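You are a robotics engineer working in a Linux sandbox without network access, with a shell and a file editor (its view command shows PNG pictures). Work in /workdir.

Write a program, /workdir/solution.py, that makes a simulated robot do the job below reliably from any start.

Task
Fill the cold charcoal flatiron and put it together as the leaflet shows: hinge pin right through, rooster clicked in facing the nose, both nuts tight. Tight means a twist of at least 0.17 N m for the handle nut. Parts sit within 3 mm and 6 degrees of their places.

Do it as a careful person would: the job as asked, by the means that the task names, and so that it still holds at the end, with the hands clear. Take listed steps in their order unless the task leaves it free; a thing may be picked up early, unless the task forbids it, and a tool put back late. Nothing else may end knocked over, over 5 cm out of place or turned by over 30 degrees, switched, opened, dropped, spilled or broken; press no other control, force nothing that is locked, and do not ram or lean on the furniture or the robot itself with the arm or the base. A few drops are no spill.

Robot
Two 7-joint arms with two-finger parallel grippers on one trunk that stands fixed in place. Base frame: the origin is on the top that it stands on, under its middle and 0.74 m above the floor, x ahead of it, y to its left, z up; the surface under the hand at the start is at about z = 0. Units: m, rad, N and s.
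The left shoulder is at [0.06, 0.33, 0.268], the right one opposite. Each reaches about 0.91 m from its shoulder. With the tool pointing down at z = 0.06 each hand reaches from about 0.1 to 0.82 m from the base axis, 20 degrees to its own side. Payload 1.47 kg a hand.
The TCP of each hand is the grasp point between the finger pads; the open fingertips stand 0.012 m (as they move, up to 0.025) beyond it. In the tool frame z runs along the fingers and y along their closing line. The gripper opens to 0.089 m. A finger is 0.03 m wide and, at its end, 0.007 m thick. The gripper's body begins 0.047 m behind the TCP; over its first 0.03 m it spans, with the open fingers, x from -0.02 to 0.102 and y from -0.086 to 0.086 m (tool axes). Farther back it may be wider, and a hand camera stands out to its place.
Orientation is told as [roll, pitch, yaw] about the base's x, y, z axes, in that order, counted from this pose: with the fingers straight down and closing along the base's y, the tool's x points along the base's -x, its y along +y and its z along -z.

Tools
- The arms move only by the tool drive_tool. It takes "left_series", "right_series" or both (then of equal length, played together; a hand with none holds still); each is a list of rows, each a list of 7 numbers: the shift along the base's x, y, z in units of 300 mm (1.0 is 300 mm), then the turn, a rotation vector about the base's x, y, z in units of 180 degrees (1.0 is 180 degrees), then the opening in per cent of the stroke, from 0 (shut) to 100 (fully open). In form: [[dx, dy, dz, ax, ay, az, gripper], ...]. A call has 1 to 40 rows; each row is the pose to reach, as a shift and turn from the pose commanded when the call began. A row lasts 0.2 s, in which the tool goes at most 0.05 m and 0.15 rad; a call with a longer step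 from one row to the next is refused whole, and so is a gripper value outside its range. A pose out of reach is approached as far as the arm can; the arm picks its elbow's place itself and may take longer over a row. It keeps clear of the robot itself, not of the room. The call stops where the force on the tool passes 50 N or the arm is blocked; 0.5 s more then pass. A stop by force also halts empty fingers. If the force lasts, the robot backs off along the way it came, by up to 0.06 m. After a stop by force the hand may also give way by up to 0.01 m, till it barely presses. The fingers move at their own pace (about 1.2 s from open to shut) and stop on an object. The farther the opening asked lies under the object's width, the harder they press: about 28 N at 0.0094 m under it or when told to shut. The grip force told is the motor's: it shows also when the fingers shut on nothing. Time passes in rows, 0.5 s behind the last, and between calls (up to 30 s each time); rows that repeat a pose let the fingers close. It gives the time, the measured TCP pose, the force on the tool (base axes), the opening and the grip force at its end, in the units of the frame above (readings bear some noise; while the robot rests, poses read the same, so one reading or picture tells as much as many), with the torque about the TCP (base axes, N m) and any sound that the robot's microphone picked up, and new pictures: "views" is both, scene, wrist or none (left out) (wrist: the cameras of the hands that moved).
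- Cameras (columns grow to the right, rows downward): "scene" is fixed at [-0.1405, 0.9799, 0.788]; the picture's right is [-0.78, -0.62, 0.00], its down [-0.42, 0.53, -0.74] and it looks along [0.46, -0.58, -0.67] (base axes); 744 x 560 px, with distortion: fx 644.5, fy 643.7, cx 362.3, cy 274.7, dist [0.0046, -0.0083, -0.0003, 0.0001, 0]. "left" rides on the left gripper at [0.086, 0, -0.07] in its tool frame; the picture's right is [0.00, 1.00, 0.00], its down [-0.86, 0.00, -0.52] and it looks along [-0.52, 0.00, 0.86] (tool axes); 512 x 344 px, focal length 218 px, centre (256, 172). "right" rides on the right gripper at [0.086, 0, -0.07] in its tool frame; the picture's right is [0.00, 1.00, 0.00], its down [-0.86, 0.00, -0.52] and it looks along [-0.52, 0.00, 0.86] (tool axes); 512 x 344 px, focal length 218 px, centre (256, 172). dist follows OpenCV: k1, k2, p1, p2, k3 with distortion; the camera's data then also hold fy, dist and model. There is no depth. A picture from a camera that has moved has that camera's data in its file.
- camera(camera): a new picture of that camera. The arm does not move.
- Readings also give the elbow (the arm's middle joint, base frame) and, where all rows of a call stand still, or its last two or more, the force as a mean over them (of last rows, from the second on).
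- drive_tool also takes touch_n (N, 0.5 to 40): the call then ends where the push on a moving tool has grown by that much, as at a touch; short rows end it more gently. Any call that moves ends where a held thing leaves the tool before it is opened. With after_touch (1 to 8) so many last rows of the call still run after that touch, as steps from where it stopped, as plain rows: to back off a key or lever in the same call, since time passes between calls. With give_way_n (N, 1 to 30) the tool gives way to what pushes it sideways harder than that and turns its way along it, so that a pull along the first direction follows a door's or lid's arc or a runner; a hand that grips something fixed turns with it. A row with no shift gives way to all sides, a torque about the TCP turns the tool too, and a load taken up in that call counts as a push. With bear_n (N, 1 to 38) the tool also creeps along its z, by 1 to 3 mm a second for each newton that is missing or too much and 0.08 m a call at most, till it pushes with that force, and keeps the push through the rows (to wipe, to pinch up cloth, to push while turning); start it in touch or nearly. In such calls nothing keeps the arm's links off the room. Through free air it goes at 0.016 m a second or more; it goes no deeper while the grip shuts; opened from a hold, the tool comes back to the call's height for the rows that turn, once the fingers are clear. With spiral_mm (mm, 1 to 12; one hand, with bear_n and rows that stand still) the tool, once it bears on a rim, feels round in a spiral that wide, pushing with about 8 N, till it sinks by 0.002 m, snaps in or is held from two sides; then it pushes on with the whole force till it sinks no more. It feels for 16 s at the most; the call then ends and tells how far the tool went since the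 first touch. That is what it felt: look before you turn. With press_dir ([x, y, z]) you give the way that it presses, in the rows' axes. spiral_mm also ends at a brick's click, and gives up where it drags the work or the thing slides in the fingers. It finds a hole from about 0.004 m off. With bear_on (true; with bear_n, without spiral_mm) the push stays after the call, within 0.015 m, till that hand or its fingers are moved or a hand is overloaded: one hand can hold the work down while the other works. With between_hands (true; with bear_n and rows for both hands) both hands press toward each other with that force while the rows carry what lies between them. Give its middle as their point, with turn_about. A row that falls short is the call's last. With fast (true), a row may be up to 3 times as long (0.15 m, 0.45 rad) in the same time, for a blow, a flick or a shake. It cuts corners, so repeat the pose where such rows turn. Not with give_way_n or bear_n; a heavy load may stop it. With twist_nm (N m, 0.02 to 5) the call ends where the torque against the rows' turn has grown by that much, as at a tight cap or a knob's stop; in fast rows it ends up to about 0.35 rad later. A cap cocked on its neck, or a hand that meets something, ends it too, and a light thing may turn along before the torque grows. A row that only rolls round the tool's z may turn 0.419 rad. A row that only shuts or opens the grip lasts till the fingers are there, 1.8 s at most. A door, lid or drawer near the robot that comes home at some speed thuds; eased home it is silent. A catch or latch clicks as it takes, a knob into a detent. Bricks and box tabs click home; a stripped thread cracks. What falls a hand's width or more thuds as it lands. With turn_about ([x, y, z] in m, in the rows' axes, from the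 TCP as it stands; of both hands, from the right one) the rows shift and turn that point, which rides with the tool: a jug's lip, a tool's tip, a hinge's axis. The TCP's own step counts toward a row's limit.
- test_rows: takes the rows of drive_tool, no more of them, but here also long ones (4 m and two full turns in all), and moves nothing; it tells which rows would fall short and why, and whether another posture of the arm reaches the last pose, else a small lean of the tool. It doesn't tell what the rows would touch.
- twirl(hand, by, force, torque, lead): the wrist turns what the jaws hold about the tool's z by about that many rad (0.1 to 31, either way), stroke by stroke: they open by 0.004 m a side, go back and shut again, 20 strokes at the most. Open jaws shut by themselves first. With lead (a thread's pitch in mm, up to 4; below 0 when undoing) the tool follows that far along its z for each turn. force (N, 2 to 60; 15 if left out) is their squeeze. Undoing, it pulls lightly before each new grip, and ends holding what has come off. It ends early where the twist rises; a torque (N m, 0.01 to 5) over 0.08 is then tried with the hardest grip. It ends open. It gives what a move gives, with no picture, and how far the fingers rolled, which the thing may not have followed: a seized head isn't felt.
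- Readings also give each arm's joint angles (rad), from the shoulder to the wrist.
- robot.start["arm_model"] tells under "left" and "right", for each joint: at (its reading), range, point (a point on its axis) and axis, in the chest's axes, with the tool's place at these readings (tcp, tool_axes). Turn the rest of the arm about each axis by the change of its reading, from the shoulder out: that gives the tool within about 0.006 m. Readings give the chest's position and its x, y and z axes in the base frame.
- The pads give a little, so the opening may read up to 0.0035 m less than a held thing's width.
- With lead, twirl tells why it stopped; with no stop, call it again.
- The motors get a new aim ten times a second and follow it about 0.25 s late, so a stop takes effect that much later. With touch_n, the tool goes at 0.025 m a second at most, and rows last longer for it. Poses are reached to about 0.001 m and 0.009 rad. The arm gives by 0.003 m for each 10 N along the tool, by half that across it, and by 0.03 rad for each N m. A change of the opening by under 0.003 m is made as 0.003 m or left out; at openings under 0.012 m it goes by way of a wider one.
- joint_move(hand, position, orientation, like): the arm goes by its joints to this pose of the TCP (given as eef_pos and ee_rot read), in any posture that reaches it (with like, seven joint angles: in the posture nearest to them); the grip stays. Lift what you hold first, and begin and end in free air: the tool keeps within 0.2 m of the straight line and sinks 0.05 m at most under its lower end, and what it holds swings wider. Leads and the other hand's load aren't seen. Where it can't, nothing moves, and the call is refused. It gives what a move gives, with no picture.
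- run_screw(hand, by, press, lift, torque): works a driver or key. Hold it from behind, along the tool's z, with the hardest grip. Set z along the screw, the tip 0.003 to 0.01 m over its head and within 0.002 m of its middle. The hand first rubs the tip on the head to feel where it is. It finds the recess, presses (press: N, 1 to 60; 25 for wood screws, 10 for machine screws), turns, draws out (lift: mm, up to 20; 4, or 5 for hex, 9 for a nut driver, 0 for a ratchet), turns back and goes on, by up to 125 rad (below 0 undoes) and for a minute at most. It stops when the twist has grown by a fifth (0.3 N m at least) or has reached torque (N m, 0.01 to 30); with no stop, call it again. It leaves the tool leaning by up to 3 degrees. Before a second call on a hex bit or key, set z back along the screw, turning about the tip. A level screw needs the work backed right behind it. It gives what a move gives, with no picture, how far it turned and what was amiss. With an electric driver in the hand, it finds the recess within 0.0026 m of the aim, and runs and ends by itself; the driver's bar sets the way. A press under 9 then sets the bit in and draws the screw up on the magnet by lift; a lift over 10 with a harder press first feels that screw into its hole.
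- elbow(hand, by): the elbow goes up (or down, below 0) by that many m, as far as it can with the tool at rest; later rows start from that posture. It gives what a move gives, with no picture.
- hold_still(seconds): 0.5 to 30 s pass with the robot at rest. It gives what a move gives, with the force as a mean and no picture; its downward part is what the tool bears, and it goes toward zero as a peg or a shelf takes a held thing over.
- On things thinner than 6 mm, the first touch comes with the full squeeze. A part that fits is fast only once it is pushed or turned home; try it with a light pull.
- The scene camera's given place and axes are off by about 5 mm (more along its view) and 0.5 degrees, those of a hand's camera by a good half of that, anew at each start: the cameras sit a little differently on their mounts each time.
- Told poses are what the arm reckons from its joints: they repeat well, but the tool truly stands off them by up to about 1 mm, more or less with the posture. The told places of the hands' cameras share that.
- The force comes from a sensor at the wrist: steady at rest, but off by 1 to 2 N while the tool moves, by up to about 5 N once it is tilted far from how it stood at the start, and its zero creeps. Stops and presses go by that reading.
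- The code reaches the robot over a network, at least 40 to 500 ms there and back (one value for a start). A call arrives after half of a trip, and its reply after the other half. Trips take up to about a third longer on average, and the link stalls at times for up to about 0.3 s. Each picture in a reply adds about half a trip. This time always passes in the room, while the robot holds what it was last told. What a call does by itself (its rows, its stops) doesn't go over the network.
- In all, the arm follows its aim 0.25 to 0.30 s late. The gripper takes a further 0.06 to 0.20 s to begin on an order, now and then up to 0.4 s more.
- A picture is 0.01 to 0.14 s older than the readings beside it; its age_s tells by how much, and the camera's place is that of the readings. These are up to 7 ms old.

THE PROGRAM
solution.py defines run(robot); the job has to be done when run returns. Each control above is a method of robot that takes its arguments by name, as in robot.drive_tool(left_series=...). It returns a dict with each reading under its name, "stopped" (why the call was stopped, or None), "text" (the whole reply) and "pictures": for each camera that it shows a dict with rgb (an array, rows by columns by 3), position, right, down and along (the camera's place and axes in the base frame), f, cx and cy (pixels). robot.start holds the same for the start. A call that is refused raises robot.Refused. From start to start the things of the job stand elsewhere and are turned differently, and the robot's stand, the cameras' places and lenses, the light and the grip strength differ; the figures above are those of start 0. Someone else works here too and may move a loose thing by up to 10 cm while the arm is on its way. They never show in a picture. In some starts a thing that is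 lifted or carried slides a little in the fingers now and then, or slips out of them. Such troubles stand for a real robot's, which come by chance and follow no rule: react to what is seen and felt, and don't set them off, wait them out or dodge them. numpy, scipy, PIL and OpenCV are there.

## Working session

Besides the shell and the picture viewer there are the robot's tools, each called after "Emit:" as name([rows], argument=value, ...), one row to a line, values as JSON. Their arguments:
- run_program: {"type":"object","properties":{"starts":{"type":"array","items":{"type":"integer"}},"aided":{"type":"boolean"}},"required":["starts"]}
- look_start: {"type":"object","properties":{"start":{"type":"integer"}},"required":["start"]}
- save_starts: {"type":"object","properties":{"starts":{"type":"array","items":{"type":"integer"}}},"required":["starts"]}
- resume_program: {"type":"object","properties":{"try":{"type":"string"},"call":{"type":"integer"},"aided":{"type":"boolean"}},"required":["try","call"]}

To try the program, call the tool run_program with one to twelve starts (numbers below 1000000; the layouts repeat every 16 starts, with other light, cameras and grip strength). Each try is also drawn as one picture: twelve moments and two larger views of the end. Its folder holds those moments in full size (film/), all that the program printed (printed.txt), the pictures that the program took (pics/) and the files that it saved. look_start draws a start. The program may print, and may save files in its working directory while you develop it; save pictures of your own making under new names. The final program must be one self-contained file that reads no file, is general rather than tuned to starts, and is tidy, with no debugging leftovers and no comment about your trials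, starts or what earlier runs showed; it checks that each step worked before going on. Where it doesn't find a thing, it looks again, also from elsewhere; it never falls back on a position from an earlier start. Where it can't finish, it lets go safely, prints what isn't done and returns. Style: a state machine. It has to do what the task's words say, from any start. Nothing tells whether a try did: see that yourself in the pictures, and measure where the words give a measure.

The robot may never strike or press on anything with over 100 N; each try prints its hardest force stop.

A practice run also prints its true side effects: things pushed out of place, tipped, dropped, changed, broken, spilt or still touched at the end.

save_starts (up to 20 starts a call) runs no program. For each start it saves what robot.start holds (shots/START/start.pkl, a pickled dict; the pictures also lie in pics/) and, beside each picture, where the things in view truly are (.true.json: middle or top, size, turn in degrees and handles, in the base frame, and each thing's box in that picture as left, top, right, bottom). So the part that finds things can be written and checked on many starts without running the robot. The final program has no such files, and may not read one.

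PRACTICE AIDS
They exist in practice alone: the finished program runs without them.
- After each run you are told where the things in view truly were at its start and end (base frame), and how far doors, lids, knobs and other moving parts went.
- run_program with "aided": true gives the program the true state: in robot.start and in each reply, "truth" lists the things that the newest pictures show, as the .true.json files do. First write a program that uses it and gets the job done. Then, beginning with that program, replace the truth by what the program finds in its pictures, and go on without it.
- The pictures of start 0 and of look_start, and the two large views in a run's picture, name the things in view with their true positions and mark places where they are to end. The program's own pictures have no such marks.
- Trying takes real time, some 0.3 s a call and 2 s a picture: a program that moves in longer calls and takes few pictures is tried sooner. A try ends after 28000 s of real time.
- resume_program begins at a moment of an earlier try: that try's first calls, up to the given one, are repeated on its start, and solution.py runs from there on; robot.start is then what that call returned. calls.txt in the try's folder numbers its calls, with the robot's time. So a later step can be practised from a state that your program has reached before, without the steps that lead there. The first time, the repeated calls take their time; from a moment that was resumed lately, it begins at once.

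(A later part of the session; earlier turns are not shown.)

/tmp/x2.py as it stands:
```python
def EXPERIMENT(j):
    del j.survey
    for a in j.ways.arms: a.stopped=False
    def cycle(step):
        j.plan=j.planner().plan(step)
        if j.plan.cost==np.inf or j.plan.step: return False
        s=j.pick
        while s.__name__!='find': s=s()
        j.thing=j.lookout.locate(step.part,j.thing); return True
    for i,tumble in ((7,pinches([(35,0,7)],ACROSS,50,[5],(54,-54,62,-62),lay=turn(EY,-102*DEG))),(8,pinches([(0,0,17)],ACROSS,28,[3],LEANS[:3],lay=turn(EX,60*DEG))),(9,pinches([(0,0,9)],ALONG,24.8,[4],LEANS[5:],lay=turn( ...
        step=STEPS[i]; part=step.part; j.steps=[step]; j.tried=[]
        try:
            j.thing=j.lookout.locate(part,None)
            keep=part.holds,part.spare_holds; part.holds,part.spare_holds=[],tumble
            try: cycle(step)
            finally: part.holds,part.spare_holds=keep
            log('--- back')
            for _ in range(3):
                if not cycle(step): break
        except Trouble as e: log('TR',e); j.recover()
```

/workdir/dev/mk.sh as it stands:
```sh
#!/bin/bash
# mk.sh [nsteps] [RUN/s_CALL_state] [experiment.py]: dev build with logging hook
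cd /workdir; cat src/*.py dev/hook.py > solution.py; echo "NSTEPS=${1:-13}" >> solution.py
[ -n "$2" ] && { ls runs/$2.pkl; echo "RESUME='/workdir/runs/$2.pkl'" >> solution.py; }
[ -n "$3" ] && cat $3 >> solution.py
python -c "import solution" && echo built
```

```bash
cd /workdir && cat src/70_job.py
```

```text
# --------------------------------------------------------------------------
# The job as a state machine
# --------------------------------------------------------------------------

TRIES = 12      # for each step
CREEP = 0.007   # m a second, where a part may meet its seat
STROKE = 2.3    # rad by which a nut is turned in one go
FEELING = np.r_[[(0, 0)], circle(1, corners=6), circle(2, corners=12), circle(3, corners=16)]


def standoff(part, grasp):
    """How far the tool has to draw back for its fingertips to be clear of the part."""
    depth = fingertip(grasp.width) - apply(inverse(grasp.tool), part.shape.corners)[:, 2].min()
    return float(np.clip(depth + 15 * MM, 0.035, 0.085))


class Job:
    """Each state does one thing and returns the next state; any Trouble leads to recover.

    survey -> clear -> find -> choose -> pick -> lift -> insert [-> push_home | click | tighten] -> release -> find
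                                                      -> lay_down -> release -> find
                                      -> shove -> clear
                                      -> centre -> find
                                      -> advance -> find | finish
    """

    def __init__(self, robot):
        self.world = World()
        self.mishaps = (Trouble, robot.Refused, ValueError)     # the last from a fit that has nothing to go by
        self.ways = Ways(robot, self.world)
        self.lookout = Lookout(self.world, self.ways)
        self.steps = STEPS + [step for step in STEPS if step.part in (PIN, ROOSTER)]    # these get a last look
        self.fitted, self.cornered = {}, []
        self.thing = self.plan = None
        self.felt_home = False      # the part has gone in all the way, has clicked or has got tight
        self.troubles, self.tried = 0, []

    def run(self):
        state = self.survey
        while state:
            try:
                state = state()
            except self.mishaps as trouble:
                print(f"{state.__name__}: {trouble}")
                self.troubles += 1
                state = self.recover if self.troubles < TRIES and self.lookout.misses < 4 else self.finish

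    def survey(self):
        self.lookout.survey()
        self.cornered = [thing for thing in self.world.things
                         if thing.part.holds and self.ways.from_shoulder(thing.middle) < CORNER]
        return self.clear

    def clear(self):
        """While the iron is still low, push out what lies where no grasp fits."""
        while self.cornered:
            self.thing = self.cornered.pop()
            step = next(step for step in STEPS if step.part is self.thing.part)
            if self.tried or self.planner().plan(step).track:
                self.thing = self.lookout.locate(step.part, self.thing)
                self.plan = self.planner().plan(step)
                if self.plan.track and len(self.tried) < TRIES // 2:
                    self.cornered.append(self.thing)
                    return self.shove
            self.tried = []
        return self.find

    def planner(self):
        return Planner(self.world, self.ways, self.thing, self.tried)

    def find(self):
        """Look for the step's part: on the iron if it was last there, else wherever it lies."""
        step, thing = self.steps[0], self.thing
        if self.world.shifted:
            self.lookout.find_again()
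        if not (thing in self.world.loose(step.part) and self.world.on_iron(thing)
                and self.lookout.see_fitted(thing, step, self.felt_home)):
            self.felt_home = False
            self.thing = self.lookout.locate(step.part, thing)
        return self.choose

    def choose(self):
        """Judge whether the step is done, and if it is not, how to go about it."""
        thing, part, on_iron = self.thing, self.thing.part, self.world.on_iron(self.thing)
        if on_iron and part in (BRIQUETTE, NUT):
            self.steps.sort(key=lambda step: self.world.misfit(thing, step)[0] if step.part is part else np.inf)
        step = self.steps[0]
        aside, left, turned = self.world.misfit(thing, step)
        if part is PIN and (self.felt_home or aside < 4 * MM and norm(turned) < 8 * DEG):   # its holes keep it in line
            thing.pose, aside, turned = self.world.seat(step, step.back(left)), 0, np.zeros(3)
        error = max(np.hypot(aside, left) / (3 * MM), norm(turned) / (6 * DEG))     # in shares of what is allowed
        fussy = part in (BRIQUETTE, PIN) and len(self.tried) < TRIES // 2
        if error < (0.55 if fussy else 0.9) and (self.felt_home or part not in (ROOSTER, NUT)):
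            return self.advance
        if len(self.tried) >= TRIES:
            return self.finish
        if part is BRIQUETTE and on_iron and left < 0.03:
            self.plan = self.planner().centre(step)
        elif on_iron and aside < 6 * MM and norm(turned[:2] if part is ROOSTER else turned) < 20 * DEG:
            self.plan = self.planner().go_on(step)
        else:
            self.plan = self.planner().plan(step)
        if self.plan.cost == np.inf:
            self.lookout.misses += 1
            raise Trouble(f"the {part.name} cannot be grasped where it lies")
        if self.plan.track:
            return self.centre if self.plan.step else self.shove
        return self.pick

    def advance(self):
        self.world.iron.append(self.thing)
        self.fitted[self.steps.pop(0)] = self.thing
        self.troubles, self.tried, self.lookout.misses = 0, [], 0
        if not self.steps:
            return self.finish
        self.thing = self.fitted.get(self.steps[0])
        self.felt_home = self.thing is not None
        self.world.iron = [thing for thing in self.world.iron if thing is not self.thing]
        return self.find

    def approach(self, opening):
        """Bring the fingers up to the thing, make sure that it is still there, and tell where they belong."""
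        thing, arm, grasp = self.thing, self.plan.start.arm, self.plan.start.grasp
        tool = self.plan.start.tool
        relative = inverse(thing.pose) @ tool
        self.tried.append(tool)
        arm.grip(opening)
        self.ways.travel(arm, tool @ shift(z=-standoff(thing.part, grasp)), tool)
        if not self.lookout.in_place(thing, [arm.look()]):
            raise Trouble(f"the {thing.part.name} is not where it was")
        return thing.pose @ relative

    def approach_to_slide(self):
        start = self.plan.start
        tool = self.approach(start.grasp.width)
        if not start.arm.can_follow([tool, *self.plan.track[1:], shift(z=6 * MM) @ self.plan.track[-1]]):
            raise Trouble(f"the arm has no room to slide the {self.thing.part.name}")
        return tool

    def shove(self):
        """Put the fingertips down behind the thing and push it along."""
        arm, track = self.plan.start.arm, self.plan.track
        if not arm.steer(self.approach_to_slide(), 0.012, touch_n=3.5):
            raise Trouble(f"the fingers met something on their way behind the {self.thing.part.name}")
        arm.haven = None
        arm.follow([T for a, b in zip([arm.aim, *track[1:]], track[1:]) for T in between(a, b, 0.015)], touch_n=11)
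        self.thing.pose = pose((low_tip(arm.tool) - low_tip(track[0])) * (1, 1, 0)) @ self.thing.pose
        arm.withdraw(arm.aim @ shift(z=-0.04))
        return self.clear

    def centre(self):
        """Press lightly on a briquette's top and slide it to the middle of its bay."""
        arm, tool = self.plan.start.arm, self.approach_to_slide()
        if arm.steer(shift(z=6 * MM) @ tool, 0.018, touch_n=3):
            arm.slide(-12 * MM * EZ, CREEP, touch_n=2)
        arm.slide(-1.5 * MM * EZ, 0.01)
        goal = self.plan.end.tool @ inverse(tool) @ arm.aim
        # Going too far and back again leaves the grate, which the briquette drags along, in its middle.
        if arm.line(pose(1.8 * MM * unit((goal - arm.aim)[:3, 3])) @ goal, 0.01, touch_n=9):
            arm.line(goal, 0.005)
        self.thing.pose = self.plan.end.pose
        arm.slide(6 * MM * EZ, 0.04)
        arm.withdraw(arm.aim @ shift(z=-0.03))
        return self.find

    def pick(self):
        thing, start = self.thing, self.plan.start
        arm, grasp = start.arm, start.grasp
        tool = self.approach(start.opening)
        self.felt_home = False
        if not arm.steer(tool, 0.018, touch_n=3.5):
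            if apart(arm.tool, tool) > 3 * MM:
                raise Trouble(f"the fingers met something on their way to the {thing.part.name}")
            arm.slide(1.5 * MM * EZ, 0.02)
        arm.grip(0)
        if abs(arm.width - grasp.width) > 2.8 * MM:
            arm.grip(start.opening)
            raise Trouble(f"the fingers did not close on the {thing.part.name}")
        off_centre = (inverse(arm.tool) @ tool)[:3, 3] * (1, 0, 1)
        arm.load, arm.hold = thing, pose(off_centre) @ inverse(grasp.tool)
        thing.pose = arm.tool @ arm.hold
        return self.fastening(self.lift) if self.plan.begun else self.lift

    def fastening(self, otherwise):
        return {PIN: self.push_home, ROOSTER: self.click, NUT: self.tighten}.get(self.thing.part, otherwise)

    def lift(self):
        """Lift the load free, or draw it back the way it has come in."""
        arm, thing, step = self.plan.start.arm, self.thing, self.plan.step
        if self.plan.begun:
            goals = [self.world.seat(step, gate) @ inverse(arm.hold) for gate in step.gates[::-1]
                     if step.depth(gate) > self.world.misfit(thing, step)[1]]
        else:
            sunk = max(-lowest(each.part.shape, DOWN @ each.pose) for each in self.world.iron) - lowest(
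                thing.part.shape, thing.pose) if self.world.on_iron(thing) else 0
            goals = [shift(z=max(0.03, sunk + 0.01)) @ arm.aim]
        if not all(arm.line(goal, 0.025, touch_n=12) for goal in goals) and arm.stopped:
            arm.load = None
            arm.grip(self.plan.start.opening)
            raise Trouble(f"the {thing.part.name} does not come free")
        self.lookout.see_load(arm, arm.look())
        return self.insert if step else self.lay_down

    def lay_down(self):
        arm, spot = self.plan.end.arm, self.plan.end.pose
        self.ways.travel(arm, shift(z=0.03) @ spot @ inverse(arm.hold), spot @ inverse(arm.hold))
        arm.line(shift(z=-6 * MM) @ spot @ inverse(arm.hold), 0.01, touch_n=3)
        return self.release

    def insert(self):
        arm, step = self.plan.end.arm, self.plan.step
        self.ways.travel(arm, shift(z=0.02) @ self.world.seat(step, step.gates[0]) @ inverse(arm.hold),
                         self.world.seat(step) @ inverse(arm.hold))
        for gate, end in zip(step.gates, [*map(step.depth, step.gates[1:]), step.short * MM]):
            if not any(self.feel_in(arm, step, gate, end, count) for count in (3, 7, 26)):
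                raise Trouble(f"the {step.part.name} does not go in")
        return self.release if step.guide is BOARD else self.fastening(self.release)

    def line_up(self, arm, step, gate):
        """Hold the load at a gate, going by pictures that show both it and its guide."""
        for _ in range(4):
            view = arm.look()
            self.lookout.see_load(arm, view)
            self.lookout.see_guide(self.world.guide(step), [view])
            tool = self.world.seat(step, gate) @ inverse(arm.hold)
            if apart(arm.tool, tool) < 1.2 * MM:
                return
            arm.steer(tool, 0.015, touch_n=4)

    def feel_in(self, arm, step, gate, end, count):
        """Move the load on from a gate; where it catches, try a little aside. Tells whether it went in."""
        self.line_up(arm, step, gate)
        lined_up = self.world.seat(step, gate) @ inverse(arm.hold)
        axes = self.world.guide(step).pose[:3, :3]
        way = axes @ step.way
        sideways = np.array([np.cross(way, axes[:, 0]), axes[:, 0]])

        def gone():
            return (arm.tool - lined_up)[:3, 3] @ way

        spots, hint, calm, deepest = list(FEELING * step.play * MM), np.zeros(2), arm.force, 0
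        for _ in range(count):
            aside = spots.pop(np.argmin([norm(spot - hint) + 0.3 * norm(spot) for spot in spots]))
            arm.steer(pose(way * gone() + aside @ sideways) @ lined_up, 0.01)
            arm.slide(way * (step.depth(gate) - gone() - end + 1.5 * MM), CREEP, touch_n=step.force)
            if step.depth(gate) - gone() < end + 2.5 * MM:
                return True
            pushed = sideways @ (arm.force - calm)
            hint = aside + unit(pushed) * step.play * MM if norm(pushed) > 0.9 else 0.5 * hint
            deepest = max(deepest, gone())
            arm.slide(way * min(0, deepest - 2.5 * MM - gone()), 0.02)
        arm.steer(lined_up, 0.015)
        return False

    def push_home(self):
        """Push the pin on till its head meets the ear; if it sticks before that, draw it back."""
        arm, step = self.plan.end.arm, self.plan.step
        way = self.world.guide(step).pose[:3, :3] @ step.way
        arm.slide(-1.5 * MM * way, 0.01)
        arm.slide((self.world.misfit(self.thing, step)[1] + 5 * MM) * way, CREEP / 2, touch_n=3.5)
        return self.lift if self.plan.begun and self.world.misfit(self.thing, step)[1] > 5 * MM else self.release

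    def click(self):
        """Press the rooster home; if it is not heard to snap in, try it with a light pull."""
        arm, snapped = self.plan.end.arm, False
        if self.plan.begun:
            arm.steer(pose(self.thing.pose[:3, 3], self.world.seat(self.plan.step)) @ inverse(arm.hold), 0.03)
        top = arm.aim
        while not snapped and arm.force[2] < 42 and (top - arm.aim)[2, 3] < 0.024 and arm.slide(-2 * MM * EZ, 0.005):
            snapped = "snap" in arm.reply["text"]
        arm.slide(EZ * (arm.tool - arm.aim)[2, 3], 0.02)
        if not snapped:
            if arm.slide(6 * MM * EZ, 0.003, touch_n=2.5):
                raise Trouble("the rooster has not clicked in")
            arm.slide(-MM * EZ, 0.01)
        return self.release

    def tighten(self):
        """Run the nut down its stud till it is tight, in strokes that keep the camera off the robot."""
        arm, stud = self.plan.end.arm, self.thing.pose[:3, 3]
        arm.load = None
        spot = np.r_[stud[:2], self.world.seat(self.plan.step)[2, 3] + 5.5 * MM + fingertip(arm.width)]
        outward = pose(spot) @ turn(EZ, heading(arm.tool @ DOWN) - arm.posture[6]) @ DOWN
        arm.grip(0.034)
        arm.steer(outward, 0.1)
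        for _ in range(26):
            arm.steer(outward @ turn(EZ, -STROKE / 2), 0.1)
            if arm.twirl(STROKE):
                return self.release
            arm.grip(0.034)
        raise Trouble("the nut does not get tight")

    def release(self):
        end, step = self.plan.end, self.plan.step
        end.arm.load = None
        end.arm.grip(max(end.opening, end.grasp.width + 6 * MM) if step else end.opening)
        if step:
            self.thing.pose, self.felt_home = self.world.seat(step), True
        end.arm.withdraw(end.arm.aim @ shift(z=-standoff(self.thing.part, end.grasp)))
        return self.find

    def recover(self):
        """Back out into free air, lay down what is held, and begin the step anew."""
        for arm in self.ways.arms:
            if arm.haven is not None:
                arm.withdraw(pose(arm.haven[:3, 3], arm.aim))
            if arm.load:
                start = self.plan.start
                aloft = self.world.on_iron(Thing(arm.load.part, start.pose))
                self.plan = aloft and self.planner().lay_out(start, self.steps[0]) or Plan(start, start)
                return self.lay_down
        return self.survey if self.world.unseen else self.clear

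    def finish(self):
        """Set down what is still held, take the hands away and tell what is not done."""
        for arm in self.ways.arms:
            try:
                if arm.load:
                    arm.slide(-EZ * arm.tool[2, 3], 0.015, touch_n=3)
                    arm.load = None
                    arm.grip(arm.width + 6 * MM)
                    arm.withdraw(arm.aim @ shift(z=-0.06))
                self.ways.park(arm)
            except self.mishaps as trouble:
                print(f"the {arm.hand} arm is not parked: {trouble}")
        undone = ", ".join(dict.fromkeys(step.name for step in self.steps))
        print(f"not done: {undone}" if undone else "the iron is put together")


def run(robot):
    Job(robot).run()
```

```bash
cd /workdir && cat src/60_lookout.py src/45_world.py src/35_find.py
```

```text
# --------------------------------------------------------------------------
# Looking about
# --------------------------------------------------------------------------

CLOSE = 0.16    # the camera's height over a thing that it looks at closely
YAWS = np.arange(12) * np.pi / 6


def likeliest(sightings, count):
    return [thing for _, thing in sorted(sightings, key=lambda sighting: -sighting[0])[:count]]


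class Lookout:
    """Looks with the hand cameras and keeps the world up to date."""

    def __init__(self, world, ways):
        self.world, self.ways = world, ways
        self.misses = 0

    def views_of(self, target, height, count=2, yaws=YAWS, thing=None):
        """Pictures of a place from different sides."""
        views = []
        for arm in self.ways.handiest(target):
            while len(views) < count and self.ways.hover(arm, target, height, yaws, thing):
                if arm.opening < FULL_OPENING - 3 * MM:
                    arm.grip(FULL_OPENING)
                views.append(arm.look())
                yaws = heading(arm.tool @ DOWN) + YAWS[2:-1]
            if views:
                break
        return views

    def close_views(self, thing):
        """Two close pictures of a thing; after each miss they are taken from other sides."""
        yaws = np.roll(YAWS, 4 * self.misses)[:4] if self.misses else YAWS
        views = self.views_of(thing.middle, CLOSE, 2, yaws, thing) or self.views_of(thing.middle, CLOSE, thing=thing)
        if not views:
            raise Trouble(f"no camera gets near the {thing.part.name}")
        return views

    def sweep(self, height, yaws):
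        """Pictures of the whole board and the bench round it."""
        views = []
        for along, across in product((-0.36, -0.12, 0.12, 0.36), (-0.15, 0.12)):
            target = apply(self.world.board.pose, (along, across, 0))
            views += self.views_of(target, height, 1, yaws) or self.views_of(target, height, 1)
        return views

    def sightings(self, part, views, rests, round_about=None, deck=None):
        """What may be the part, near a place or on the whole bench, with the evidence for it."""
        board = self.world.board
        corners = apply(board.pose, [(x, y, 0) for x in (-0.52, 0.5) for y in (-0.3, 0.36)])[:, :2]
        if deck:
            corners = apply(self.world.iron[0].pose, BODY.shape.corners)[:, :2]
        elif round_about is not None:
            corners = round_about[:2] + np.array([[-0.19], [0.19]])
        found = search(part, views, self.world.things, deck or board, corners.min(0), corners.max(0), rests)
        for spin in spins(EZ, 12) if part is ROOSTER and not deck else ():     # it may stand in its block
            guess = Thing(part, self.world.seat(STAND_UP) @ spin)
            near = best_views(guess, views, self.world.things)
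            seen = fit(guess, near, self.world.things, leeway(1, (2, 2, 10)))
            found.append((evidence(seen, near, self.world.things), seen))
        return [(score, thing) for score, thing in found if score > 0.6 * SURE]

    def find_workplace(self):
        """Find the board, the iron's body on it and the leaflet behind it, from high up."""
        world = self.world
        views = [arm.look() for arm in self.ways.arms]
        for x in (0.36, 0.46, 0.26):
            for y in (0.45, 0.15, -0.15):
                views += self.views_of(np.array([x, y, 0]), 0.39, 1)
            board = find_standing(BOARD, views, world.things, None, (0.1, -0.5), (0.7, 0.6))
            body = board and find_standing(BODY, views, world.things, board, *board.middle[:2] + [[-0.15], [0.15]])
            if body:
                leaflet = Thing(LEAFLET, board.pose @ shift(y=0.275))
                leaflet = fit(leaflet, views, world.things, leeway((35, 15, 0.1), (0.1, 0.1, 4)), leaflet.pose)
                world.board, world.iron, world.unseen = board, [body], 0.12
                world.things += [board, body, leaflet]
                return views
        raise Trouble("the board with the iron is not to be seen")

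    def survey(self):
        """Find the workplace, calibrate both cameras on it and note where the parts lie."""
        world = self.world
        views = [] if world.board else self.find_workplace()
        views += self.sweep(0.33, YAWS[::6])
        body = world.iron[0]
        for arm in self.ways.handiest(body.middle)[::-1]:
            for i, yaw in enumerate(YAWS[::2]):
                if self.ways.hover(arm, body.middle + 0.04 * EX, (0.22, 0.175)[i % 2], (yaw, yaw + 0.3)):
                    views.append(arm.look())
            calibrate(arm, [view for view in views if view.arm is arm], [world.board, body])
        world.things.append(Thing(PIN, world.board.pose @ place(*CRADLE, 26, 90)))
        for part in (LID, GRATE, HANDLE, SHIELD, NUT, ROOSTER, BRIQUETTE):
            world.things += likeliest(self.sightings(part, views, part.rests[:1]), sum(s.part is part for s in STEPS))
        world.unseen = 0

    def in_place(self, thing, views):
        """Whether the thing is where it is thought to be, as far as the pictures can tell."""
        others = self.world.others(thing)
        if max(view.share(thing, others) for view in views) < 0.25:
            return True
        score, seen = refit(thing, views, others, [leeway((1.2, 1.2, 0.2), (0.2, 0.2, 1)),
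                                                   leeway((10, 10, 0.2), (0.2, 0.2, 2))])
        if score < 0.7 * SURE or apart(seen, thing.pose) > 5 * MM:
            return False
        thing.pose = seen
        return True

    def inspect(self, thing):
        """Look closely at where a thing is thought to lie, and forget it if it is not there."""
        views = self.close_views(thing)
        score, seen = fit_fallen(thing, views, self.world.others(thing), self.world.floor(thing))
        thing.pose = seen.pose
        if score > (0.55 if thing.part.tint == "brass" else 0.85) * SURE and self.in_place(thing, views):
            return True
        self.world.things.remove(thing)
        return False

    def candidates(self, part, last):
        """Where a loose part was last seen, then near there, then anywhere on the bench or the iron."""
        world = self.world
        for thing in sorted(world.loose(part), key=lambda thing: thing is not last):
            spot = thing.middle * (1, 1, 0)
            yield thing
            views = self.views_of(spot, 0.29, 3 if world.beside_iron(spot) < 0.1 else 2)
            decks = world.decks() if world.beside_iron(spot) < 0.05 else []
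            yield from likeliest(sum((self.sightings(part, views, part.rests, spot, d) for d in [None, *decks]), []), 2)
        self.misses += 1
        views = self.sweep((0.24, 0.3)[self.misses % 2], np.roll(YAWS, 3 * self.misses)[::6])
        views += self.views_of(world.iron[0].middle, 0.24, 3)
        yield from likeliest(sum((self.sightings(part, views, part.rests, None, d) for d in [None, *world.decks()]), []), 3)

    def locate(self, part, last):
        for thing in self.candidates(part, last):
            self.world.things = self.world.others(thing) + [thing]
            if self.inspect(thing):
                return thing
        raise Trouble(f"no loose {part.name} is to be seen")

    def see_load(self, arm, view):
        """Measure how the load sits in the fingers; it may have swung or slid down between the pads."""
        load, others = arm.load, self.world.others(arm.load)
        aside, rock, swing, spin = BEAK_SLIP if load.part is ROOSTER and arm.width > 0.03 else load.part.slip
        skin = apply(arm.hold, load.part.shape.skin)
        distances = gripper_shape(round(arm.width / MM)).distance(skin)
        pads = arm.tool @ pose(skin[distances < distances.min() + MM].mean(0) * (1, 0, 1))
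        spreads = [leeway((1.2, 0.5, 0.1), (rock, swing / 4, spin)), leeway((1.2, 0.5, 0.3), (rock, swing, spin)),
                   leeway((aside, 0.5, 4.5), (rock, swing, spin))]
        score, seen = refit(load, [view], others, spreads, pads)
        for drop in (0.012, 0.022) if score < 1.2 * SURE else ():
            other_score, lower = refit(Thing(load.part, shift(z=-drop) @ load.pose), [view], others, spreads[2:], pads)
            if other_score > score + 0.12:
                score, seen = other_score, lower
        if score < 0.7 * SURE:
            raise Trouble(f"the {load.part.name} does not sit in the fingers as it should")
        load.pose, arm.hold = seen, inverse(arm.tool) @ seen

    def see_guide(self, guide, views):
        """Measure where the iron or the board stands; a single picture counts for less."""
        spread = leeway((1, 1, 0.01), (0.01, 0.01, 0.35))
        score, seen = refit(guide, views, self.world.others(guide), [0.12 * len(views) ** 3 * spread, 4 * spread])
        if score < 0.7 * SURE:
            self.world.shifted = True
            raise Trouble(f"the {guide.part.name} is not where it was")
        self.world.move(guide, seen)

    def find_again(self):
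        """Find the board and the iron anew after one of them has been shifted."""
        world = self.world
        guide = [thing for thing in world.iron if thing.part in (BODY, LID)][-1]
        views, others = self.sweep(0.33, YAWS[::6]), world.others(*world.iron, world.board)
        world.board.pose = fit(world.board, views, others, leeway((20, 20, 0.01), (0.01, 0.01, 2))).pose
        deck, middle = Thing(BOARD, shift(z=guide.pose[2, 3] - BOARD_TOP) @ world.board.pose), guide.middle[:2]
        for _, seen in search(guide.part, views, others, deck, middle - 0.12, middle + 0.12, [UPRIGHT])[:1]:
            world.move(guide, flat(seen.pose, 0) @ inverse(flat(guide.pose, 0)) @ guide.pose)
        self.see_guide(guide, self.views_of(guide.middle, 0.24) or views[:2])
        world.shifted = False

    def see_fitted(self, thing, step, felt_home):
        """Look for a part in its seat, or on the way there unless it was felt to go home."""
        views, others = self.close_views(Thing(thing.part, self.world.seat(step))), self.world.others(thing)
        self.see_guide(self.world.guide(step), views)
        spreads = [leeway((1, 1, 0.2), (0.2, 0.2, 1.5)), leeway((5, 5, 0.3), (0.3, 0.3, 6)), leeway(5, 8)]
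        score, seen = refit(Thing(thing.part, self.world.seat(step)), views, others, spreads)
        if not (felt_home and score > SURE):
            fits = [fit(Thing(thing.part, self.world.seat(step, step.back(left))), views, others, spread)
                    for left in np.arange(0, step.depth(step.gates[0]), 6 * MM) for spread in (leeway(2, 2), spreads[2])]
            score, seen = max([((score + 0.4 * SURE) * felt_home, seen),
                               *((evidence(each, views, others), each.pose) for each in fits)], key=FIRST)
            if score < SURE:
                return False
        thing.pose = seen
        return True


# --------------------------------------------------------------------------
# What stands where
# --------------------------------------------------------------------------

class Trouble(Exception):
    """A step went wrong; the state machine decides what follows."""


@dataclass(eq=False)
class Thing:
    part: Part
    pose: np.ndarray

    @property
    def middle(self):
        return apply(self.pose, self.part.shape.middle)

    @property
    def inner(self):
        return apply(self.pose, self.part.shape.inner)

    def likest(self, T):
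        """Of the poses that look like the thing's own, the one that is turned most like T."""
        return min((self.pose @ same for same in self.part.symmetries), key=lambda own: norm(gap(own, T)[3:]))


class World:
    """All that has been seen: the board, the iron as far as it is built, and the rest."""

    def __init__(self):
        self.things, self.iron, self.board = [], [], None
        self.unseen = 0.27      # below this height there may be things not yet known
        self.shifted = False    # the iron or the board was not where it had been

    def others(self, *without):
        return [thing for thing in self.things if thing not in without]

    def loose(self, part):
        return [thing for thing in self.others(*self.iron) if thing.part is part]

    def top(self, without):
        """The height of the tallest part."""
        return max([self.unseen, 0.12] + [apply(thing.pose, thing.part.shape.corners)[:, 2].max()
                                          for thing in self.others(without) if thing.part.holds])

    def move(self, thing, T):
        """Put a thing at a pose; what is built into the iron goes with it."""
        change = T @ inverse(thing.pose)
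        for each in self.iron if thing in self.iron else [thing]:
            each.pose = change @ each.pose

    def guide(self, step):
        return next(thing for thing in self.things if thing.part is step.guide)

    def seat(self, step, offset=(0, 0, 0)):
        return self.guide(step).pose @ place(*offset) @ step.seat

    def misfit(self, thing, step):
        """How far a thing is off a step's way in, how much of that way is left, and how it is turned."""
        seat = self.seat(step)
        way = self.guide(step).pose[:3, :3] @ step.way
        off = apply(seat, thing.part.shape.middle) - thing.middle
        return norm(off - way * (off @ way)), off @ way, gap(thing.likest(seat), seat)[3:]

    def beside_iron(self, point):
        """How far a point is from the iron's outline, seen from above."""
        body = self.iron[0]
        return body.part.shape.distance(apply(inverse(body.pose), [point]) * (1, 1, 0) + 6 * MM * EZ)[0]

    def on_iron(self, thing):
        return self.beside_iron(thing.middle) < 0.03 and lowest(thing.part.shape, thing.pose) > BOARD_TOP + 7 * MM

    def decks(self):
        """The levels on the iron where a part can come to lie, as copies of the board."""
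        levels = {round(thing.pose[2, 3] + thing.part.top * MM, 3) for thing in self.iron if thing.part.top}
        return [Thing(BOARD, shift(z=level - BOARD_TOP) @ self.board.pose) for level in sorted(levels)]

    def floor(self, thing):
        """The board, or the deck on which a thing lies."""
        foot = lowest(thing.part.shape, thing.pose) - BOARD_TOP + 5 * MM
        return [self.board, *(deck for deck in self.decks() if self.on_iron(thing) and deck.pose[2, 3] < foot)][-1]


def separation(shape, T, things, far=0.03):
    """The least distance between a shape at T and the things, up to far."""
    least = far
    for thing in things:
        other, relative = thing.part.shape, inverse(thing.pose) @ T
        for a, b, into_b in ((shape, other, relative), (other, shape, inverse(relative))):
            if b.distance(apply(into_b, a.middle[None]))[0] > a.radius + least:
                break
            points = apply(into_b, a.skin)
            points = points[((points > b.low - least) & (points < b.high + least)).all(1)]
            if len(points):
                least = min(least, b.distance(points).min())
    return least


def in_sight(eye, points, things):
    """Which points none of the things hides from the eye."""
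    seen = np.ones(len(points), bool)
    for thing in things:
        back = inverse(thing.pose)
        seen[seen] = ~thing.part.shape.hides(apply(back, eye), apply(back, points[seen]))
    return seen


def lowest(shape, T):
    return (shape.corners @ T[2, :3]).min() + T[2, 3]


# --------------------------------------------------------------------------
# Finding parts that lie about
# --------------------------------------------------------------------------

def ground(points, board, fittings=True):
    """The height of the bench, the board or the board's fittings under each point."""
    heights = np.zeros(points.shape[:-1])
    if board:
        local = apply(inverse(board.pose), points)[..., :2]
        for solid in board.part.shape.solids[:None if fittings else 1]:
            low, high = solid.min(0), solid.max(0)
            heights[((local > low[:2]) & (local < high[:2])).all(-1)] = high[2] + board.pose[2, 3]
    return heights


TILTS = np.array([np.eye(3)] + [rotation(np.array([np.cos(way), np.sin(way), 0]) * angle * DEG)
                                for angle in (1, 2, 3, 4, 6, 8, 10, 13, 16, 20, 24, 29, 35, 41, 47)
                                for way in np.arange(8) * np.pi / 4])


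def settled(shape, T, board):
    """The pose T tilted and lowered till the shape rests as low as it can at that place."""
    centre = apply(T, shape.centre)
    points = (shape.skin - shape.centre) @ T[:3, :3].T
    axes = board.pose[:3, :3] if board else np.eye(3)
    tilts = axes @ TILTS @ axes.T if np.ptp(ground(centre + points, board)) else TILTS[:1]
    tilted = points @ tilts.transpose(0, 2, 1)
    heights = (ground(centre + tilted, board) - tilted[..., 2]).max(1)
    best = np.argmin(heights + 0.3 * MM * np.linspace(0, 1, len(tilts)))
    return pose((*centre[:2], heights[best]), tilts[best] @ T[:3, :3]) @ pose(-shape.centre)


def levelled(thing):
    """The thing's pose turned the least way into one in which it lies on level ground."""
    up = thing.pose[2, :3]
    ups = np.array([(rest @ same)[2, :3] for rest in thing.part.rests for same in thing.part.symmetries])
    nearest = ups[np.argmax(ups @ up)]
    centre = pose(thing.part.shape.centre)
    correction = turn(unit(np.cross(nearest, up)), np.arccos(min(1, nearest @ up)))
    return thing.pose @ centre @ correction @ inverse(centre)


def fit_lying(thing, views, others, board, error=4):
    """Fit a thing that lies on the bench or the board, or across the board's edge."""
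    shape = thing.part.shape
    yaw = min(12, 1.3 * error * MM / shape.radius / DEG)
    level, guesses = levelled(thing), []
    for dx, dy in [(0, 0)] + [d * np.array(way) for d in (3, 7) for way in ((1, 0), (-1, 0), (0, 1), (0, -1))]:
        guess = shift(-dx * MM, -dy * MM) @ settled(shape, shift(dx * MM, dy * MM) @ level, board)
        if all(apart(guess, T, 0.02) > 3 * MM for T in guesses):
            guesses.append(guess)
    if all(apart(thing.pose, T, 0.02) > 3 * MM for T in guesses):
        guesses.append(thing.pose)
    results = []
    for guess in guesses:
        even = guess is not thing.pose and norm(gap(guess, level)[3:]) < 0.5 * DEG
        rise, tilt = (0.3, 0.5) if even else (4, 10) if board and board.pose[2, 3] > 5 * MM else (1.5, 4)
        result = fit(Thing(thing.part, guess), views, others, leeway((error, error, rise), (tilt, tilt, yaw)))
        floating = (apply(result.pose, shape.skin)[:, 2] - ground(apply(result.pose, shape.skin), board)).min()
        results.append((evidence(result, views, others) + 0.025 * even - min(0.04, 10 * abs(floating)), result))
    return max(results, key=FIRST)


DIRECTIONS = 8


def plan_maps(views, others, points, tint):
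    """Over a grid of points: edges by direction, then the likeness to a tint, as the views agree."""
    maps = np.zeros((DIRECTIONS + 1, *points.shape[:2]), np.float32)
    total = np.full(points.shape[:2], 0.3, np.float32)
    for view in views:
        uv, rays = view.project(points), (view.eye[:3, 3] - points).astype(np.float32)
        weight = cv2.erode(sample(view.clear, uv), None) * rays[..., 2] ** 4 / (rays ** 2).sum(-1) ** 3
        if weight.max() > 0.2:
            coarse = cv2.resize(points, None, fx=0.15, fy=0.15)
            seen = view.sees(coarse.reshape(-1, 3), others).reshape(coarse.shape[:2])
            weight *= cv2.resize(np.float32(seen), weight.shape[::-1])
            plan = sample(view.contrast, uv)
            dx, dy = cv2.Sobel(plan, -1, 0, 1, scale=1 / 8), cv2.Sobel(plan, -1, 1, 0, scale=1 / 8)
            cosine, sine = (dx * dx - dy * dy).sum(-1), 2 * (dx * dy).sum(-1)
            power = np.hypot(cosine, sine) + 1e-6
            sure = weight * power / (power + 12 + cv2.blur(power, (5, 5)))
            for i, angle in enumerate(np.float32(np.arange(DIRECTIONS) * 2 * np.pi / DIRECTIONS)):
                maps[i] += sure * np.maximum(0, (cosine * np.cos(angle) + sine * np.sin(angle)) / power) ** 2
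            maps[-1] += weight * view.likeness(tint, uv)
            total += weight
    maps = np.uint8(255 * maps / total)
    return [cv2.dilate(edges, np.ones((2, 2), np.uint8)) for edges in maps[:-1]] + [maps[-1]]


def proposals(part, rest, views, others, board, low, high):
    """Poses within a box of the bench at which the part may lie, the likeliest first."""
    shape = part.shape
    lying = shift(z=-lowest(shape, rest)) @ rest
    cell = np.clip(shape.radius / 28, 1.6 * MM, 6 * MM)
    eye = apply(inverse(lying), 10 * EZ)
    edge = shape.facing(eye)
    edge = edge[~shape.hides(eye, shape.points[edge])]
    tangents = shape.tangents[edge] @ lying[:3, :3].T
    shares = np.cumsum(shape.weights[edge] * np.hypot(*tangents.T[:2]))
    some = np.searchsorted(shares, (np.arange(70) + 0.5) / 70 * shares[-1])
    marks = apply(lying, np.r_[shape.points[edge[some]], shape.inner[:20]])
    normals = np.arctan2(tangents[some, 0], -tangents[some, 1])
    marks[70:, 2] = np.median(marks[:70, 2])
    layer = np.round((marks[:, 2] - marks[-1, 2]) / (4 * cell))

    margin = int(np.hypot(*marks.T[:2]).max() / cell) + 2
    size = np.ceil((np.subtract(high, low)) / cell).astype(int)
    cells = np.moveaxis(np.mgrid[-margin:size[0] + margin, -margin:size[1] + margin], 0, -1)
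    grid = np.dstack([low + cells * cell, np.zeros(cells.shape[:2])])
    grid[..., 2] = cv2.blur(ground(grid, board, fittings=False), (margin, margin))
    maps = {k: plan_maps(views, others, grid + EZ * marks[layer == k, 2].mean(), part.tint) for k in set(layer)}

    alike = sum(abs((rest @ same)[2, :3] - rest[2, :3]).max() < 1e-6 for same in part.symmetries)
    yaws = np.linspace(0, 2 * np.pi / alike, int(3.5 * margin / alike) + 1, endpoint=False)
    best, best_yaw = np.zeros(size, np.float32), np.zeros(size)
    for yaw in yaws:
        corners = np.round(apply(turn(EZ, yaw), marks)[:, :2] / cell).astype(int) + margin
        channels = [*(np.round((normals + yaw) / np.pi * DIRECTIONS).astype(int) % DIRECTIONS), *[DIRECTIONS] * 20]
        sums = np.zeros((2, *size), np.uint16)
        for (x, y), k, channel in zip(corners, layer, channels):
            sums[channel // DIRECTIONS] += maps[k][channel][x:x + size[0], y:y + size[1]]
        score = sums[0] * np.minimum(sums[1], np.float32(0.65 * 20 * 255))
        best_yaw[score > best] = yaw
        best = np.maximum(best, score)
    while best.any():
        x, y = np.unravel_index(best.argmax(), size)
        yield pose(grid[x + margin, y + margin]) @ turn(EZ, best_yaw[x, y]) @ lying
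        cv2.circle(best, (int(y), int(x)), int(0.6 * margin), 0, -1)


def best_views(thing, views, others, count=3):
    """The nearest views that show most of a thing."""
    merits = [view.share(thing, others) ** 2 / norm(view.eye[:3, 3] - thing.middle) ** 2 for view in views]
    return [views[i] for i in np.argsort(merits)[::-1][:count]]


def overlapping(thing, others):
    return any((other.part.shape.distance(apply(inverse(other.pose), thing.inner)) < 2 * MM).mean() > 0.3
               for other in others if other.part is not BOARD)


def search(part, views, others, board, low, high, rests):
    """Sightings (evidence, thing) of a part within a box of the bench, the best first."""
    found = []
    for rest in rests:
        guesses = (Thing(part, T) for T in islice(proposals(part, rest, views, others, board, low, high), 60))
        fresh = (guess for guess in guesses
                 if not overlapping(guess, others + [thing for score, thing in found if score > SURE]))
        for guess in islice(fresh, 9):
            near = best_views(guess, views, others)
            score, thing = fit_lying(guess, near, others, board)
            found.append((score * min(1, 1.1 * max(view.share(thing, others) for view in near)), thing))
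    distinct = []
    for score, thing in sorted(found, key=lambda sighting: -sighting[0]):
        if not overlapping(thing, others + [known for _, known in distinct]):
            distinct.append((score, thing))
    return distinct


def fit_fallen(thing, views, others, board):
    """Like fit_lying, but the thing may also lie another side up, or on top of something."""
    part, (score, seen) = thing.part, fit_lying(thing, views, others, board)
    results = [(score, seen)]
    for rest in part.rests if len(part.rests) > 1 else ():
        found = search(part, views, others, board, seen.middle[:2] - 0.012, seen.middle[:2] + 0.012, [rest])
        results += [(score + (part.underside if rest is DOWN else -0.03) * (score > 0.8 * SURE), each)
                    for score, each in found]
    likeliest_pose = max(results, key=FIRST)[1].pose
    for rise in (6, 14, 22):
        raised = fit(Thing(part, shift(z=rise * MM) @ likeliest_pose), views, others, leeway(4, (10, 10, 4)))
        results.append((evidence(raised, views, others) - 0.12, raised))
    return max(results, key=FIRST)


def rough_evidence(thing, views, others):
    """Evidence from cameras that are not yet calibrated: each picture may place the thing a little differently."""
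    spread = leeway((4, 4, 0.1), (0.1, 0.1, 0.7))
    return np.mean([evidence(fit(thing, [view], others, spread), [view], others)
                    for view in best_views(thing, views, others)])


def find_standing(part, views, others, board, low, high):
    """The board, or the iron's body on it, if it is to be seen."""
    poses = [flat(thing.pose, BOARD_TOP if board else 0)
             for _, thing in search(part, views, others, board, low, high, [UPRIGHT])[:4]]
    if part is BOARD:   # its fittings are on the side far from the robot
        poses = [T @ turn(EZ, np.pi * (T[0, 1] < 0)) for T in poses]
    sightings = [(rough_evidence(Thing(part, T), views, others), Thing(part, T)) for T in poses]
    return max([(0.85 * SURE, None), *sightings], key=FIRST)[1]
```

```bash
cd /workdir && cat dev/hook.py dev/layouts.py dev/L dev/S; dev/mk.sh 13 054_start82/s_523_find /tmp/x2.py
```

```text
# ---------------- dev hook ----------------
import pickle as _pk, time as _tm, traceback as _tb
np.set_printoptions(precision=1,suppress=True,linewidth=200)
cv2.setNumThreads(1)
_S=dict(n=0,calls=0,truth=[],t=0,job=None); _LOG=[]
_NAMES={'grate':'fire grate','briquette':'charcoal briquette','lid':'flatiron lid','hinge pin':'hinge pin','heat shield':'heat shield','handle':'wooden handle','rooster':'rooster latch','nut':'handle nut','body':'flatiron body','board':'charcoal flatiron work board'}
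def log(*a):
    with open('log.txt','a') as f: f.write(f"{_S['calls']} {_S['t']:.0f}s "+' '.join(str(x) for x in a)+'\n')
_print=print
def print(*a): log('PRINT',*a); (EXPERIMENT or str(a[0]).startswith(('not done','the iron is','Trace'))) and _print(*a)
def _tr(th):
    c=[t for t in _S['truth'] if t['name']==_NAMES.get(th.part.name)]
    if not c: return ''
    t=min(c,key=lambda t:norm(t['centre']-th.middle)); return f"TRUE d={(th.middle-t['centre'])*1000} yaw {heading(th.pose)/DEG:.0f}/{t['yaw']:.0f} tilt {np.degrees(np.arccos(min(1,th.pose[2,2]))):.0f}/{t['tilt']}"
def _g(A,B,F=None):
    g=gap(A,B); R=np.eye(3) if F is None else F[:3,:3]; return f"{g[:3]@R*1000}{g[3:]@R/DEG}"
class _Rob:
    def __init__(s,r): s.r=r; s.start=r.start; s.Refused=r.Refused
    def __getattr__(s,k):
        def f(**kw):
            try: r=getattr(s.r,k)(**kw)
            except s.r.Refused as e: log('REFUSED',k,e); raise
            _S['calls']+=1
            if _S['calls']>MAXCALLS: raise RuntimeError('watchdog')
            _S['t']=r.get('time',_S['t'])
            if k=='camera': _S['truth']=r.get('truth',[])
            ex=[l for l in r['text'].split('\n') if l.startswith(('heard','stopped','fingers rolled')) or 'out of reach' in l]
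            if ex and k!='test_rows':
                h=kw.get('hand') or ('left' if 'left_series' in kw else 'right')
                log('   ',k,'; '.join(ex).replace("the force on the tool changed by as much as was asked; the commanded pose now lies on the row's line, as far along as the tool got",'touch').replace('out of reach, approached as far as the arm can','OOR')[:150],'F',r.get(h+'_force'),'z',r.get(h+'_eef_pos',[0]*3)[2],'w',r.get(h+'_grip_width'),*([r.get(h+'_joint angles')] if 'reach' in r['text'] else []))
            if k=='test_rows' and 'short' in r['text']: log('    rows short',r['text'][-160:].replace('\n',' '))
            return r
        return f
def _wrap(C,name,after=None,before=None):
    o=getattr(C,name)
    def f(s,*a,**k):
        b=before and before(s,*a,**k)
        try: r=o(s,*a,**k)
        except Trouble as e:
            if not hasattr(e,'logged') and _S.get('last')!=(_S['calls'],str(e)): e.logged=1; _S['last']=(_S['calls'],str(e)); log('TROUBLE',name,e,_ev())
            raise
        after and after(s,b,r,*a,**k); return r
    f.__name__=name; setattr(C,name,f)
def _snap(s,b,v):
    _S['n']+=1; w=_S['job'].world
    _pk.dump(dict(pic=dict(rgb=cv2.imencode('.png',v.rgb)[1],f=v.focal,cx=v.centre[0]+.5,cy=v.centre[1]+.5),tool=s.tool,width=s.width,hand=s.hand,mount=s.mount,truth=_S['truth'],q=s.posture,things=[(t.part.name,t.pose,t in w.iron,t is s.load) for t in w.things]),open(f"w_{_S['n']:03d}.pkl",'wb'))
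_wrap(Arm,'look',_snap)
_EV=[]; _oe=match
def match(*a): e=_oe(*a); _EV.append(round(float(e),2)); return e
def _ev(n=2): return _EV[-n:]
_wrap(Lookout,'see_load',lambda s,b,r,arm,v:log(f"  v{_S['n']} load",_ev(3),_g(b,arm.hold),'w',arm.width,_tr(arm.load)),lambda s,arm,v:arm.hold)
_wrap(Lookout,'see_guide',lambda s,b,r,g,v:log(f"  v{_S['n']} guide",_ev(),_g(b,g.pose,b),_tr(g)),lambda s,g,v:g.pose)
_wrap(Lookout,'in_place',lambda s,b,r,t,v:log(f"  v{_S['n']} in_place",r,_EV[b[1]:],_g(b[0],t.pose),_tr(t)),lambda s,t,v:(t.pose,len(_EV)))
_wrap(Lookout,'inspect',lambda s,b,r,t:log(f"  v{_S['n']} inspect",t.part.name,r,max(_EV[b:]),t.middle*1000,_tr(t)),lambda s,t:len(_EV))
_wrap(Lookout,'see_fitted',lambda s,b,r,t,st,h:log(f"  v{_S['n']} FITTED",st.name,r,_EV[b+2:b+5],len(_EV)-b>5 and max(_EV[b+5:]),_g(s.world.seat(st),t.pose,s.world.iron[0].pose),_tr(t)),lambda s,*a:len(_EV))
_wrap(Lookout,'survey',lambda s,b,r:log('  survey',[(t.part.name[:5],*(t.middle[:2]*1000).round().astype(int).tolist()) for t in s.world.things[1:]],[_g(CAMERA_MOUNT,a.mount) for a in s.ways.arms]))
_wrap(Planner,'plan',lambda s,b,p,st:p.start.arm and log('  plan',p.start.arm.hand,p.step and p.step.name,'DRAG'*bool(p.track),f"{p.start.cost:.1f}+{p.end.cost:.1f} open {p.start.opening*1000:.0f},{p.end.opening*1000:.0f} lean {np.degrees(np.arccos(min(1,-(p.start.pose@p.start.grasp.tool)[2,2]))):.0f} cpu {_tm.process_time()-b:.0f}",'' if p.step else p.end.pose[:3,3]*1000),lambda s,st:_tm.process_time())
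_wrap(Ways,'travel'); _wrap(Job,'line_up',lambda *a:_S.update(lu=_S['calls']))
_wrap(Arm,'twirl',lambda s,b,r,by:log('    tw',s.posture.round(2).tolist(),(s.tool[:3,3]*1000)))
_wrap(Arm,'grip',lambda s,b,r,o:o or log('   shut to',s.width))
_wrap(Job,'feel_in',lambda s,b,r,arm,st,gate,end,c:log('  IN' if r else '  NOTIN',st.name,gate,'calls',_S['calls']-_S['lu'],_g(s.world.seat(st),arm.load.pose,s.world.iron[0].pose),'F',arm.force),lambda s,*a:_S['calls'])
_G={k:v for k,v in globals().items() if isinstance(v,(Part,Step))}; _G.update({f'step{i}':s for i,s in enumerate(STEPS)})
class _P(_pk.Pickler):
    def persistent_id(s,o): return 'Refused' if o is _G['Refused'] else 'robot' if isinstance(o,_Rob) else next((k for k,v in _G.items() if v is o),None) if isinstance(o,(Part,Step)) else None
class _U(_pk.Unpickler):
    def persistent_load(s,k): return _G[k]
    def find_class(s,m,n): return globals()[n] if m==__name__ else super().find_class(m,n)
def _state(s,n):
    log(n.upper(),s.steps[0].name if s.steps else '',f'cpu {_tm.process_time():.0f}')
    import sys,types
    m=sys.modules.setdefault(__name__,types.ModuleType(__name__)); m.__dict__.update({k:v for k,v in globals().items() if isinstance(v,type)})
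    with open(f"s_{_S['calls']}_{n}.pkl",'wb') as f: _P(f).dump(s)
for _n in 'survey clear find choose pick lift lay_down insert push_home click tighten release recover finish shove centre'.split():
    if hasattr(Job,_n): _wrap(Job,_n,None,lambda s,_n=_n:_state(s,_n))
RESUME=EXPERIMENT=None; MAXCALLS=1600
def run(robot):
    _G['robot']=_Rob(robot); _G['Refused']=robot.Refused
    j=_S['job']=Job(_G['robot']); j.steps=j.steps[:NSTEPS]
    try:
        if RESUME:
            j.__dict__.update(_U(open(RESUME,'rb')).load().__dict__); _,c,n=RESUME.split('/')[-1][:-4].split('_',2); _S['calls']=int(c)
            j.steps=j.steps if NSTEPS>11 else [x for x in j.steps if STEPS.index(x)<NSTEPS]
            def first(): del j.survey; return getattr(j,n)
            j.survey=first
        EXPERIMENT(j) if EXPERIMENT else j.run()
    except Exception: log(_tb.format_exc()); _print(_tb.format_exc()[-300:])
__name__='x'; exec(open('/workdir/dev/w.py').read())
import json
def truths(k):
    T=[]
    src=[t for f in glob.glob(f'/workdir/shots/{k}/pics/*.true.json') for t in (lambda j:j if isinstance(j,list) else j['things'])(json.load(open(f)))]
    for d in SETS:
        if d.endswith(f'start{k}'): src+=loadrun(d)[1]
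    for t in src:
        if t['name'] in KIND and not any(u['name']==t['name'] and norm(np.subtract(u['centre'],t['centre']))<.01 for u in T): T.append(t)
    return T
def layout(k):
    T=truths(k)
    class R: start=pickle.load(open(f'/workdir/shots/{k}/start.pkl','rb')); Refused=KeyError
    w=World(); y=Ways(R,w); w.unseen=0
    g=lambda p:[t for t in T if KIND[t['name']] is p]
    c=np.array(g(BOARD)[0]['centre']) if g(BOARD) else np.array(g(PIN)[0]['centre'])+(-.08,.155,0) if g(PIN) else np.array(g(BODY)[0]['centre'])+(.05,0,0)
    w.board=Thing(BOARD,place(*c[:2]*1000,0,-90)); body=Thing(BODY,place(c[0]*1000-50,c[1]*1000,9,-90)); w.iron=[body]
    l=g(LEAFLET); w.things+=[w.board,body,Thing(LEAFLET,place(*np.array(l[0]['centre'][:2])*1000,0,l[0]['yaw']) if l else w.board.pose@shift(y=.275))]
    for t in T:
        p=KIND[t['name']]
        if p in(BOARD,BODY,LEAFLET): continue
        P=pose(t['centre'])@turn(EZ,(t['yaw']+(-90 if p is BRIQUETTE else 90 if p is PIN else 0))*DEG)@p.rests[0]@pose(-p.shape.middle)
        w.things.append(Thing(p,P if p is PIN else settled(p.shape,P,w.board)))
    return w,y
def why(w,y,arm,tool,width,th):
    P=arm.kinematics.postures(tool); sh=gripper_shape(round(width/MM)); c=arm.kinematics.strain(P); i=np.argsort(c)[:1]
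    return f"{arm.hand} r={norm((tool[:3,3]-arm.kinematics.shoulder)[:2]):.3f} z={tool[2,3]:.3f} {P[i]} c={c[i]} armroom={y.arm_room(arm,P[i])*1000 if len(P) else ''} berth={separation(sh,tool,[y.berths[arm]])*1000:.0f} "+str([(t.part.name,round(float(separation(sh,tool,[t]))*1000,1)) for t in w.others(th) if separation(sh,tool,[t])<.004])+f' low {lowest(sh,tool)*1000:.1f}'
def topview(w,c,r=.09,extra=()):
    im=np.full((360,360,3),255,np.uint8)
    for t in [*w.things,*extra]:
        for s in t.part.shape.solids:
            p=((apply(t.pose,s)[:,:2]-c[:2])/r*180*(1,-1)+180).astype(np.int32); cv2.polylines(im,[cv2.convexHull(p)],True,(200,0,0) if t.part is ROOSTER else (0,0,200) if t.part is BOARD else (0,0,0))
    return im
def job(run,state):
    G={k:v for k,v in globals().items() if isinstance(v,(Part,Step))}; G.update({f'step{i}':s for i,s in enumerate(STEPS)}); G['robot']=None; G['Refused']=KeyError
    class U(pickle.Unpickler):
        def persistent_load(s,k): return G[k]
        def find_class(s,m,n): return globals()[n] if not m.startswith(('numpy','builtins')) else super().find_class(m,n)
    return U(open(glob.glob(f'/workdir/runs/{run}/s_{state}*')[0],'rb')).load()
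#!/bin/bash
# L run from_call to_call : log excerpt
awk -v a=$2 -v b=$3 '$1>=a && $1<=b' /workdir/runs/$1/log.txt | grep -v "RELEASE\|CHOOSE\|RECOVER\| LIFT \| CLEAR " | sed 's/^\([0-9]*\) [0-9]*s */\1 /; s/cpu [0-9]*//; s/drive_tool stopped in row [0-9]* (\(left\|right\) hand): //; s/  */ /g; s/\. /  /g; s/  */ /g; s/-0 /0 /g' | cut -c1-170
#!/bin/bash
# S batch : trouble summary
for d in /workdir/runs/$1*; do echo "== ${d##*/} $(grep -c ' DRAG' $d/log.txt) drags, in: $(grep ' IN ' $d/log.txt | sed 's/.* IN \(....\).*calls \([0-9]*\).*/\1\2/' | grep -v '[a-z ][23]$' | tr '\n' ' ')"; grep -E "TROUBLE|passed|left the tool" $d/log.txt | grep -v "no clear way" | sed 's/^\([0-9]*\) [0-9]*s */\1 /; s/TROUBLE //; s/; the commanded.*//' | cut -c1-130 | head -${2:-7}; done
runs/054_start82/s_523_find.pkl
built
```

Emit:
resume_program(try="054_start82", call=523, aided=true)

```text
start 82: the program ran to its end; ended at 1095 s after 31 calls; force stops 0; side effects: none; picture: runs/055_start82/film.png
truly, at the start (base frame, m): fire grate middle [0.199, 0.522, 0.023], turned 36.0 degrees; charcoal briquette middle [0.389, 0.446, 0.021], turned -46.0 degrees; charcoal briquette middle [0.31, 0.577, 0.021], turned -176.0 degrees; charcoal briquette middle [0.208, 0.285, 0.021], turned -21.0 degrees; flatiron lid middle [0.218, 0.058, 0.061], turned 69.0 degrees; hinge pin middle [0.422, 0.145, 0.026], turned -90.0 degrees; heat shield middle [0.423, 0.218, 0.015], turned 179.0 degrees; wooden handle middle [0.377, 0.025, 0.02], turned -90.0 degrees; rooster latch middle [0.452, 0.516, 0.017], turned 151.0 degrees; handle nut middle [0.516, -0.004, 0.007], turned -73.0 degrees; handle nut middle [0.465, -0.026, 0.016], turned -95.0 degrees; charcoal flatiron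 leaflet middle [0.618, 0.316, 0.133], turned -93.0 degrees; flatiron body middle [0.292, 0.299, 0.05], turned -90.0 degrees; charcoal flatiron work board middle [0.342, 0.3, 0.017], turned -90.0 degrees
truly, at the end (base frame, m): flatiron lid middle [0.293, 0.299, 0.118], turned -90.0 degrees; hinge pin middle [0.287, 0.204, 0.079], turned -91.0 degrees; heat shield middle [0.423, 0.218, 0.015], turned 179.0 degrees; wooden handle middle [0.377, 0.025, 0.02], turned -90.0 degrees; handle nut middle [0.516, -0.004, 0.007], turned -73.0 degrees; handle nut middle [0.465, -0.026, 0.016], turned -95.0 degrees; charcoal flatiron work board middle [0.342, 0.3, 0.017], turned -90.0 degrees; flatiron body middle [0.292, 0.299, 0.05], turned -90.0 degrees; charcoal flatiron leaflet middle [0.618, 0.316, 0.133], turned -93.0 degrees
```

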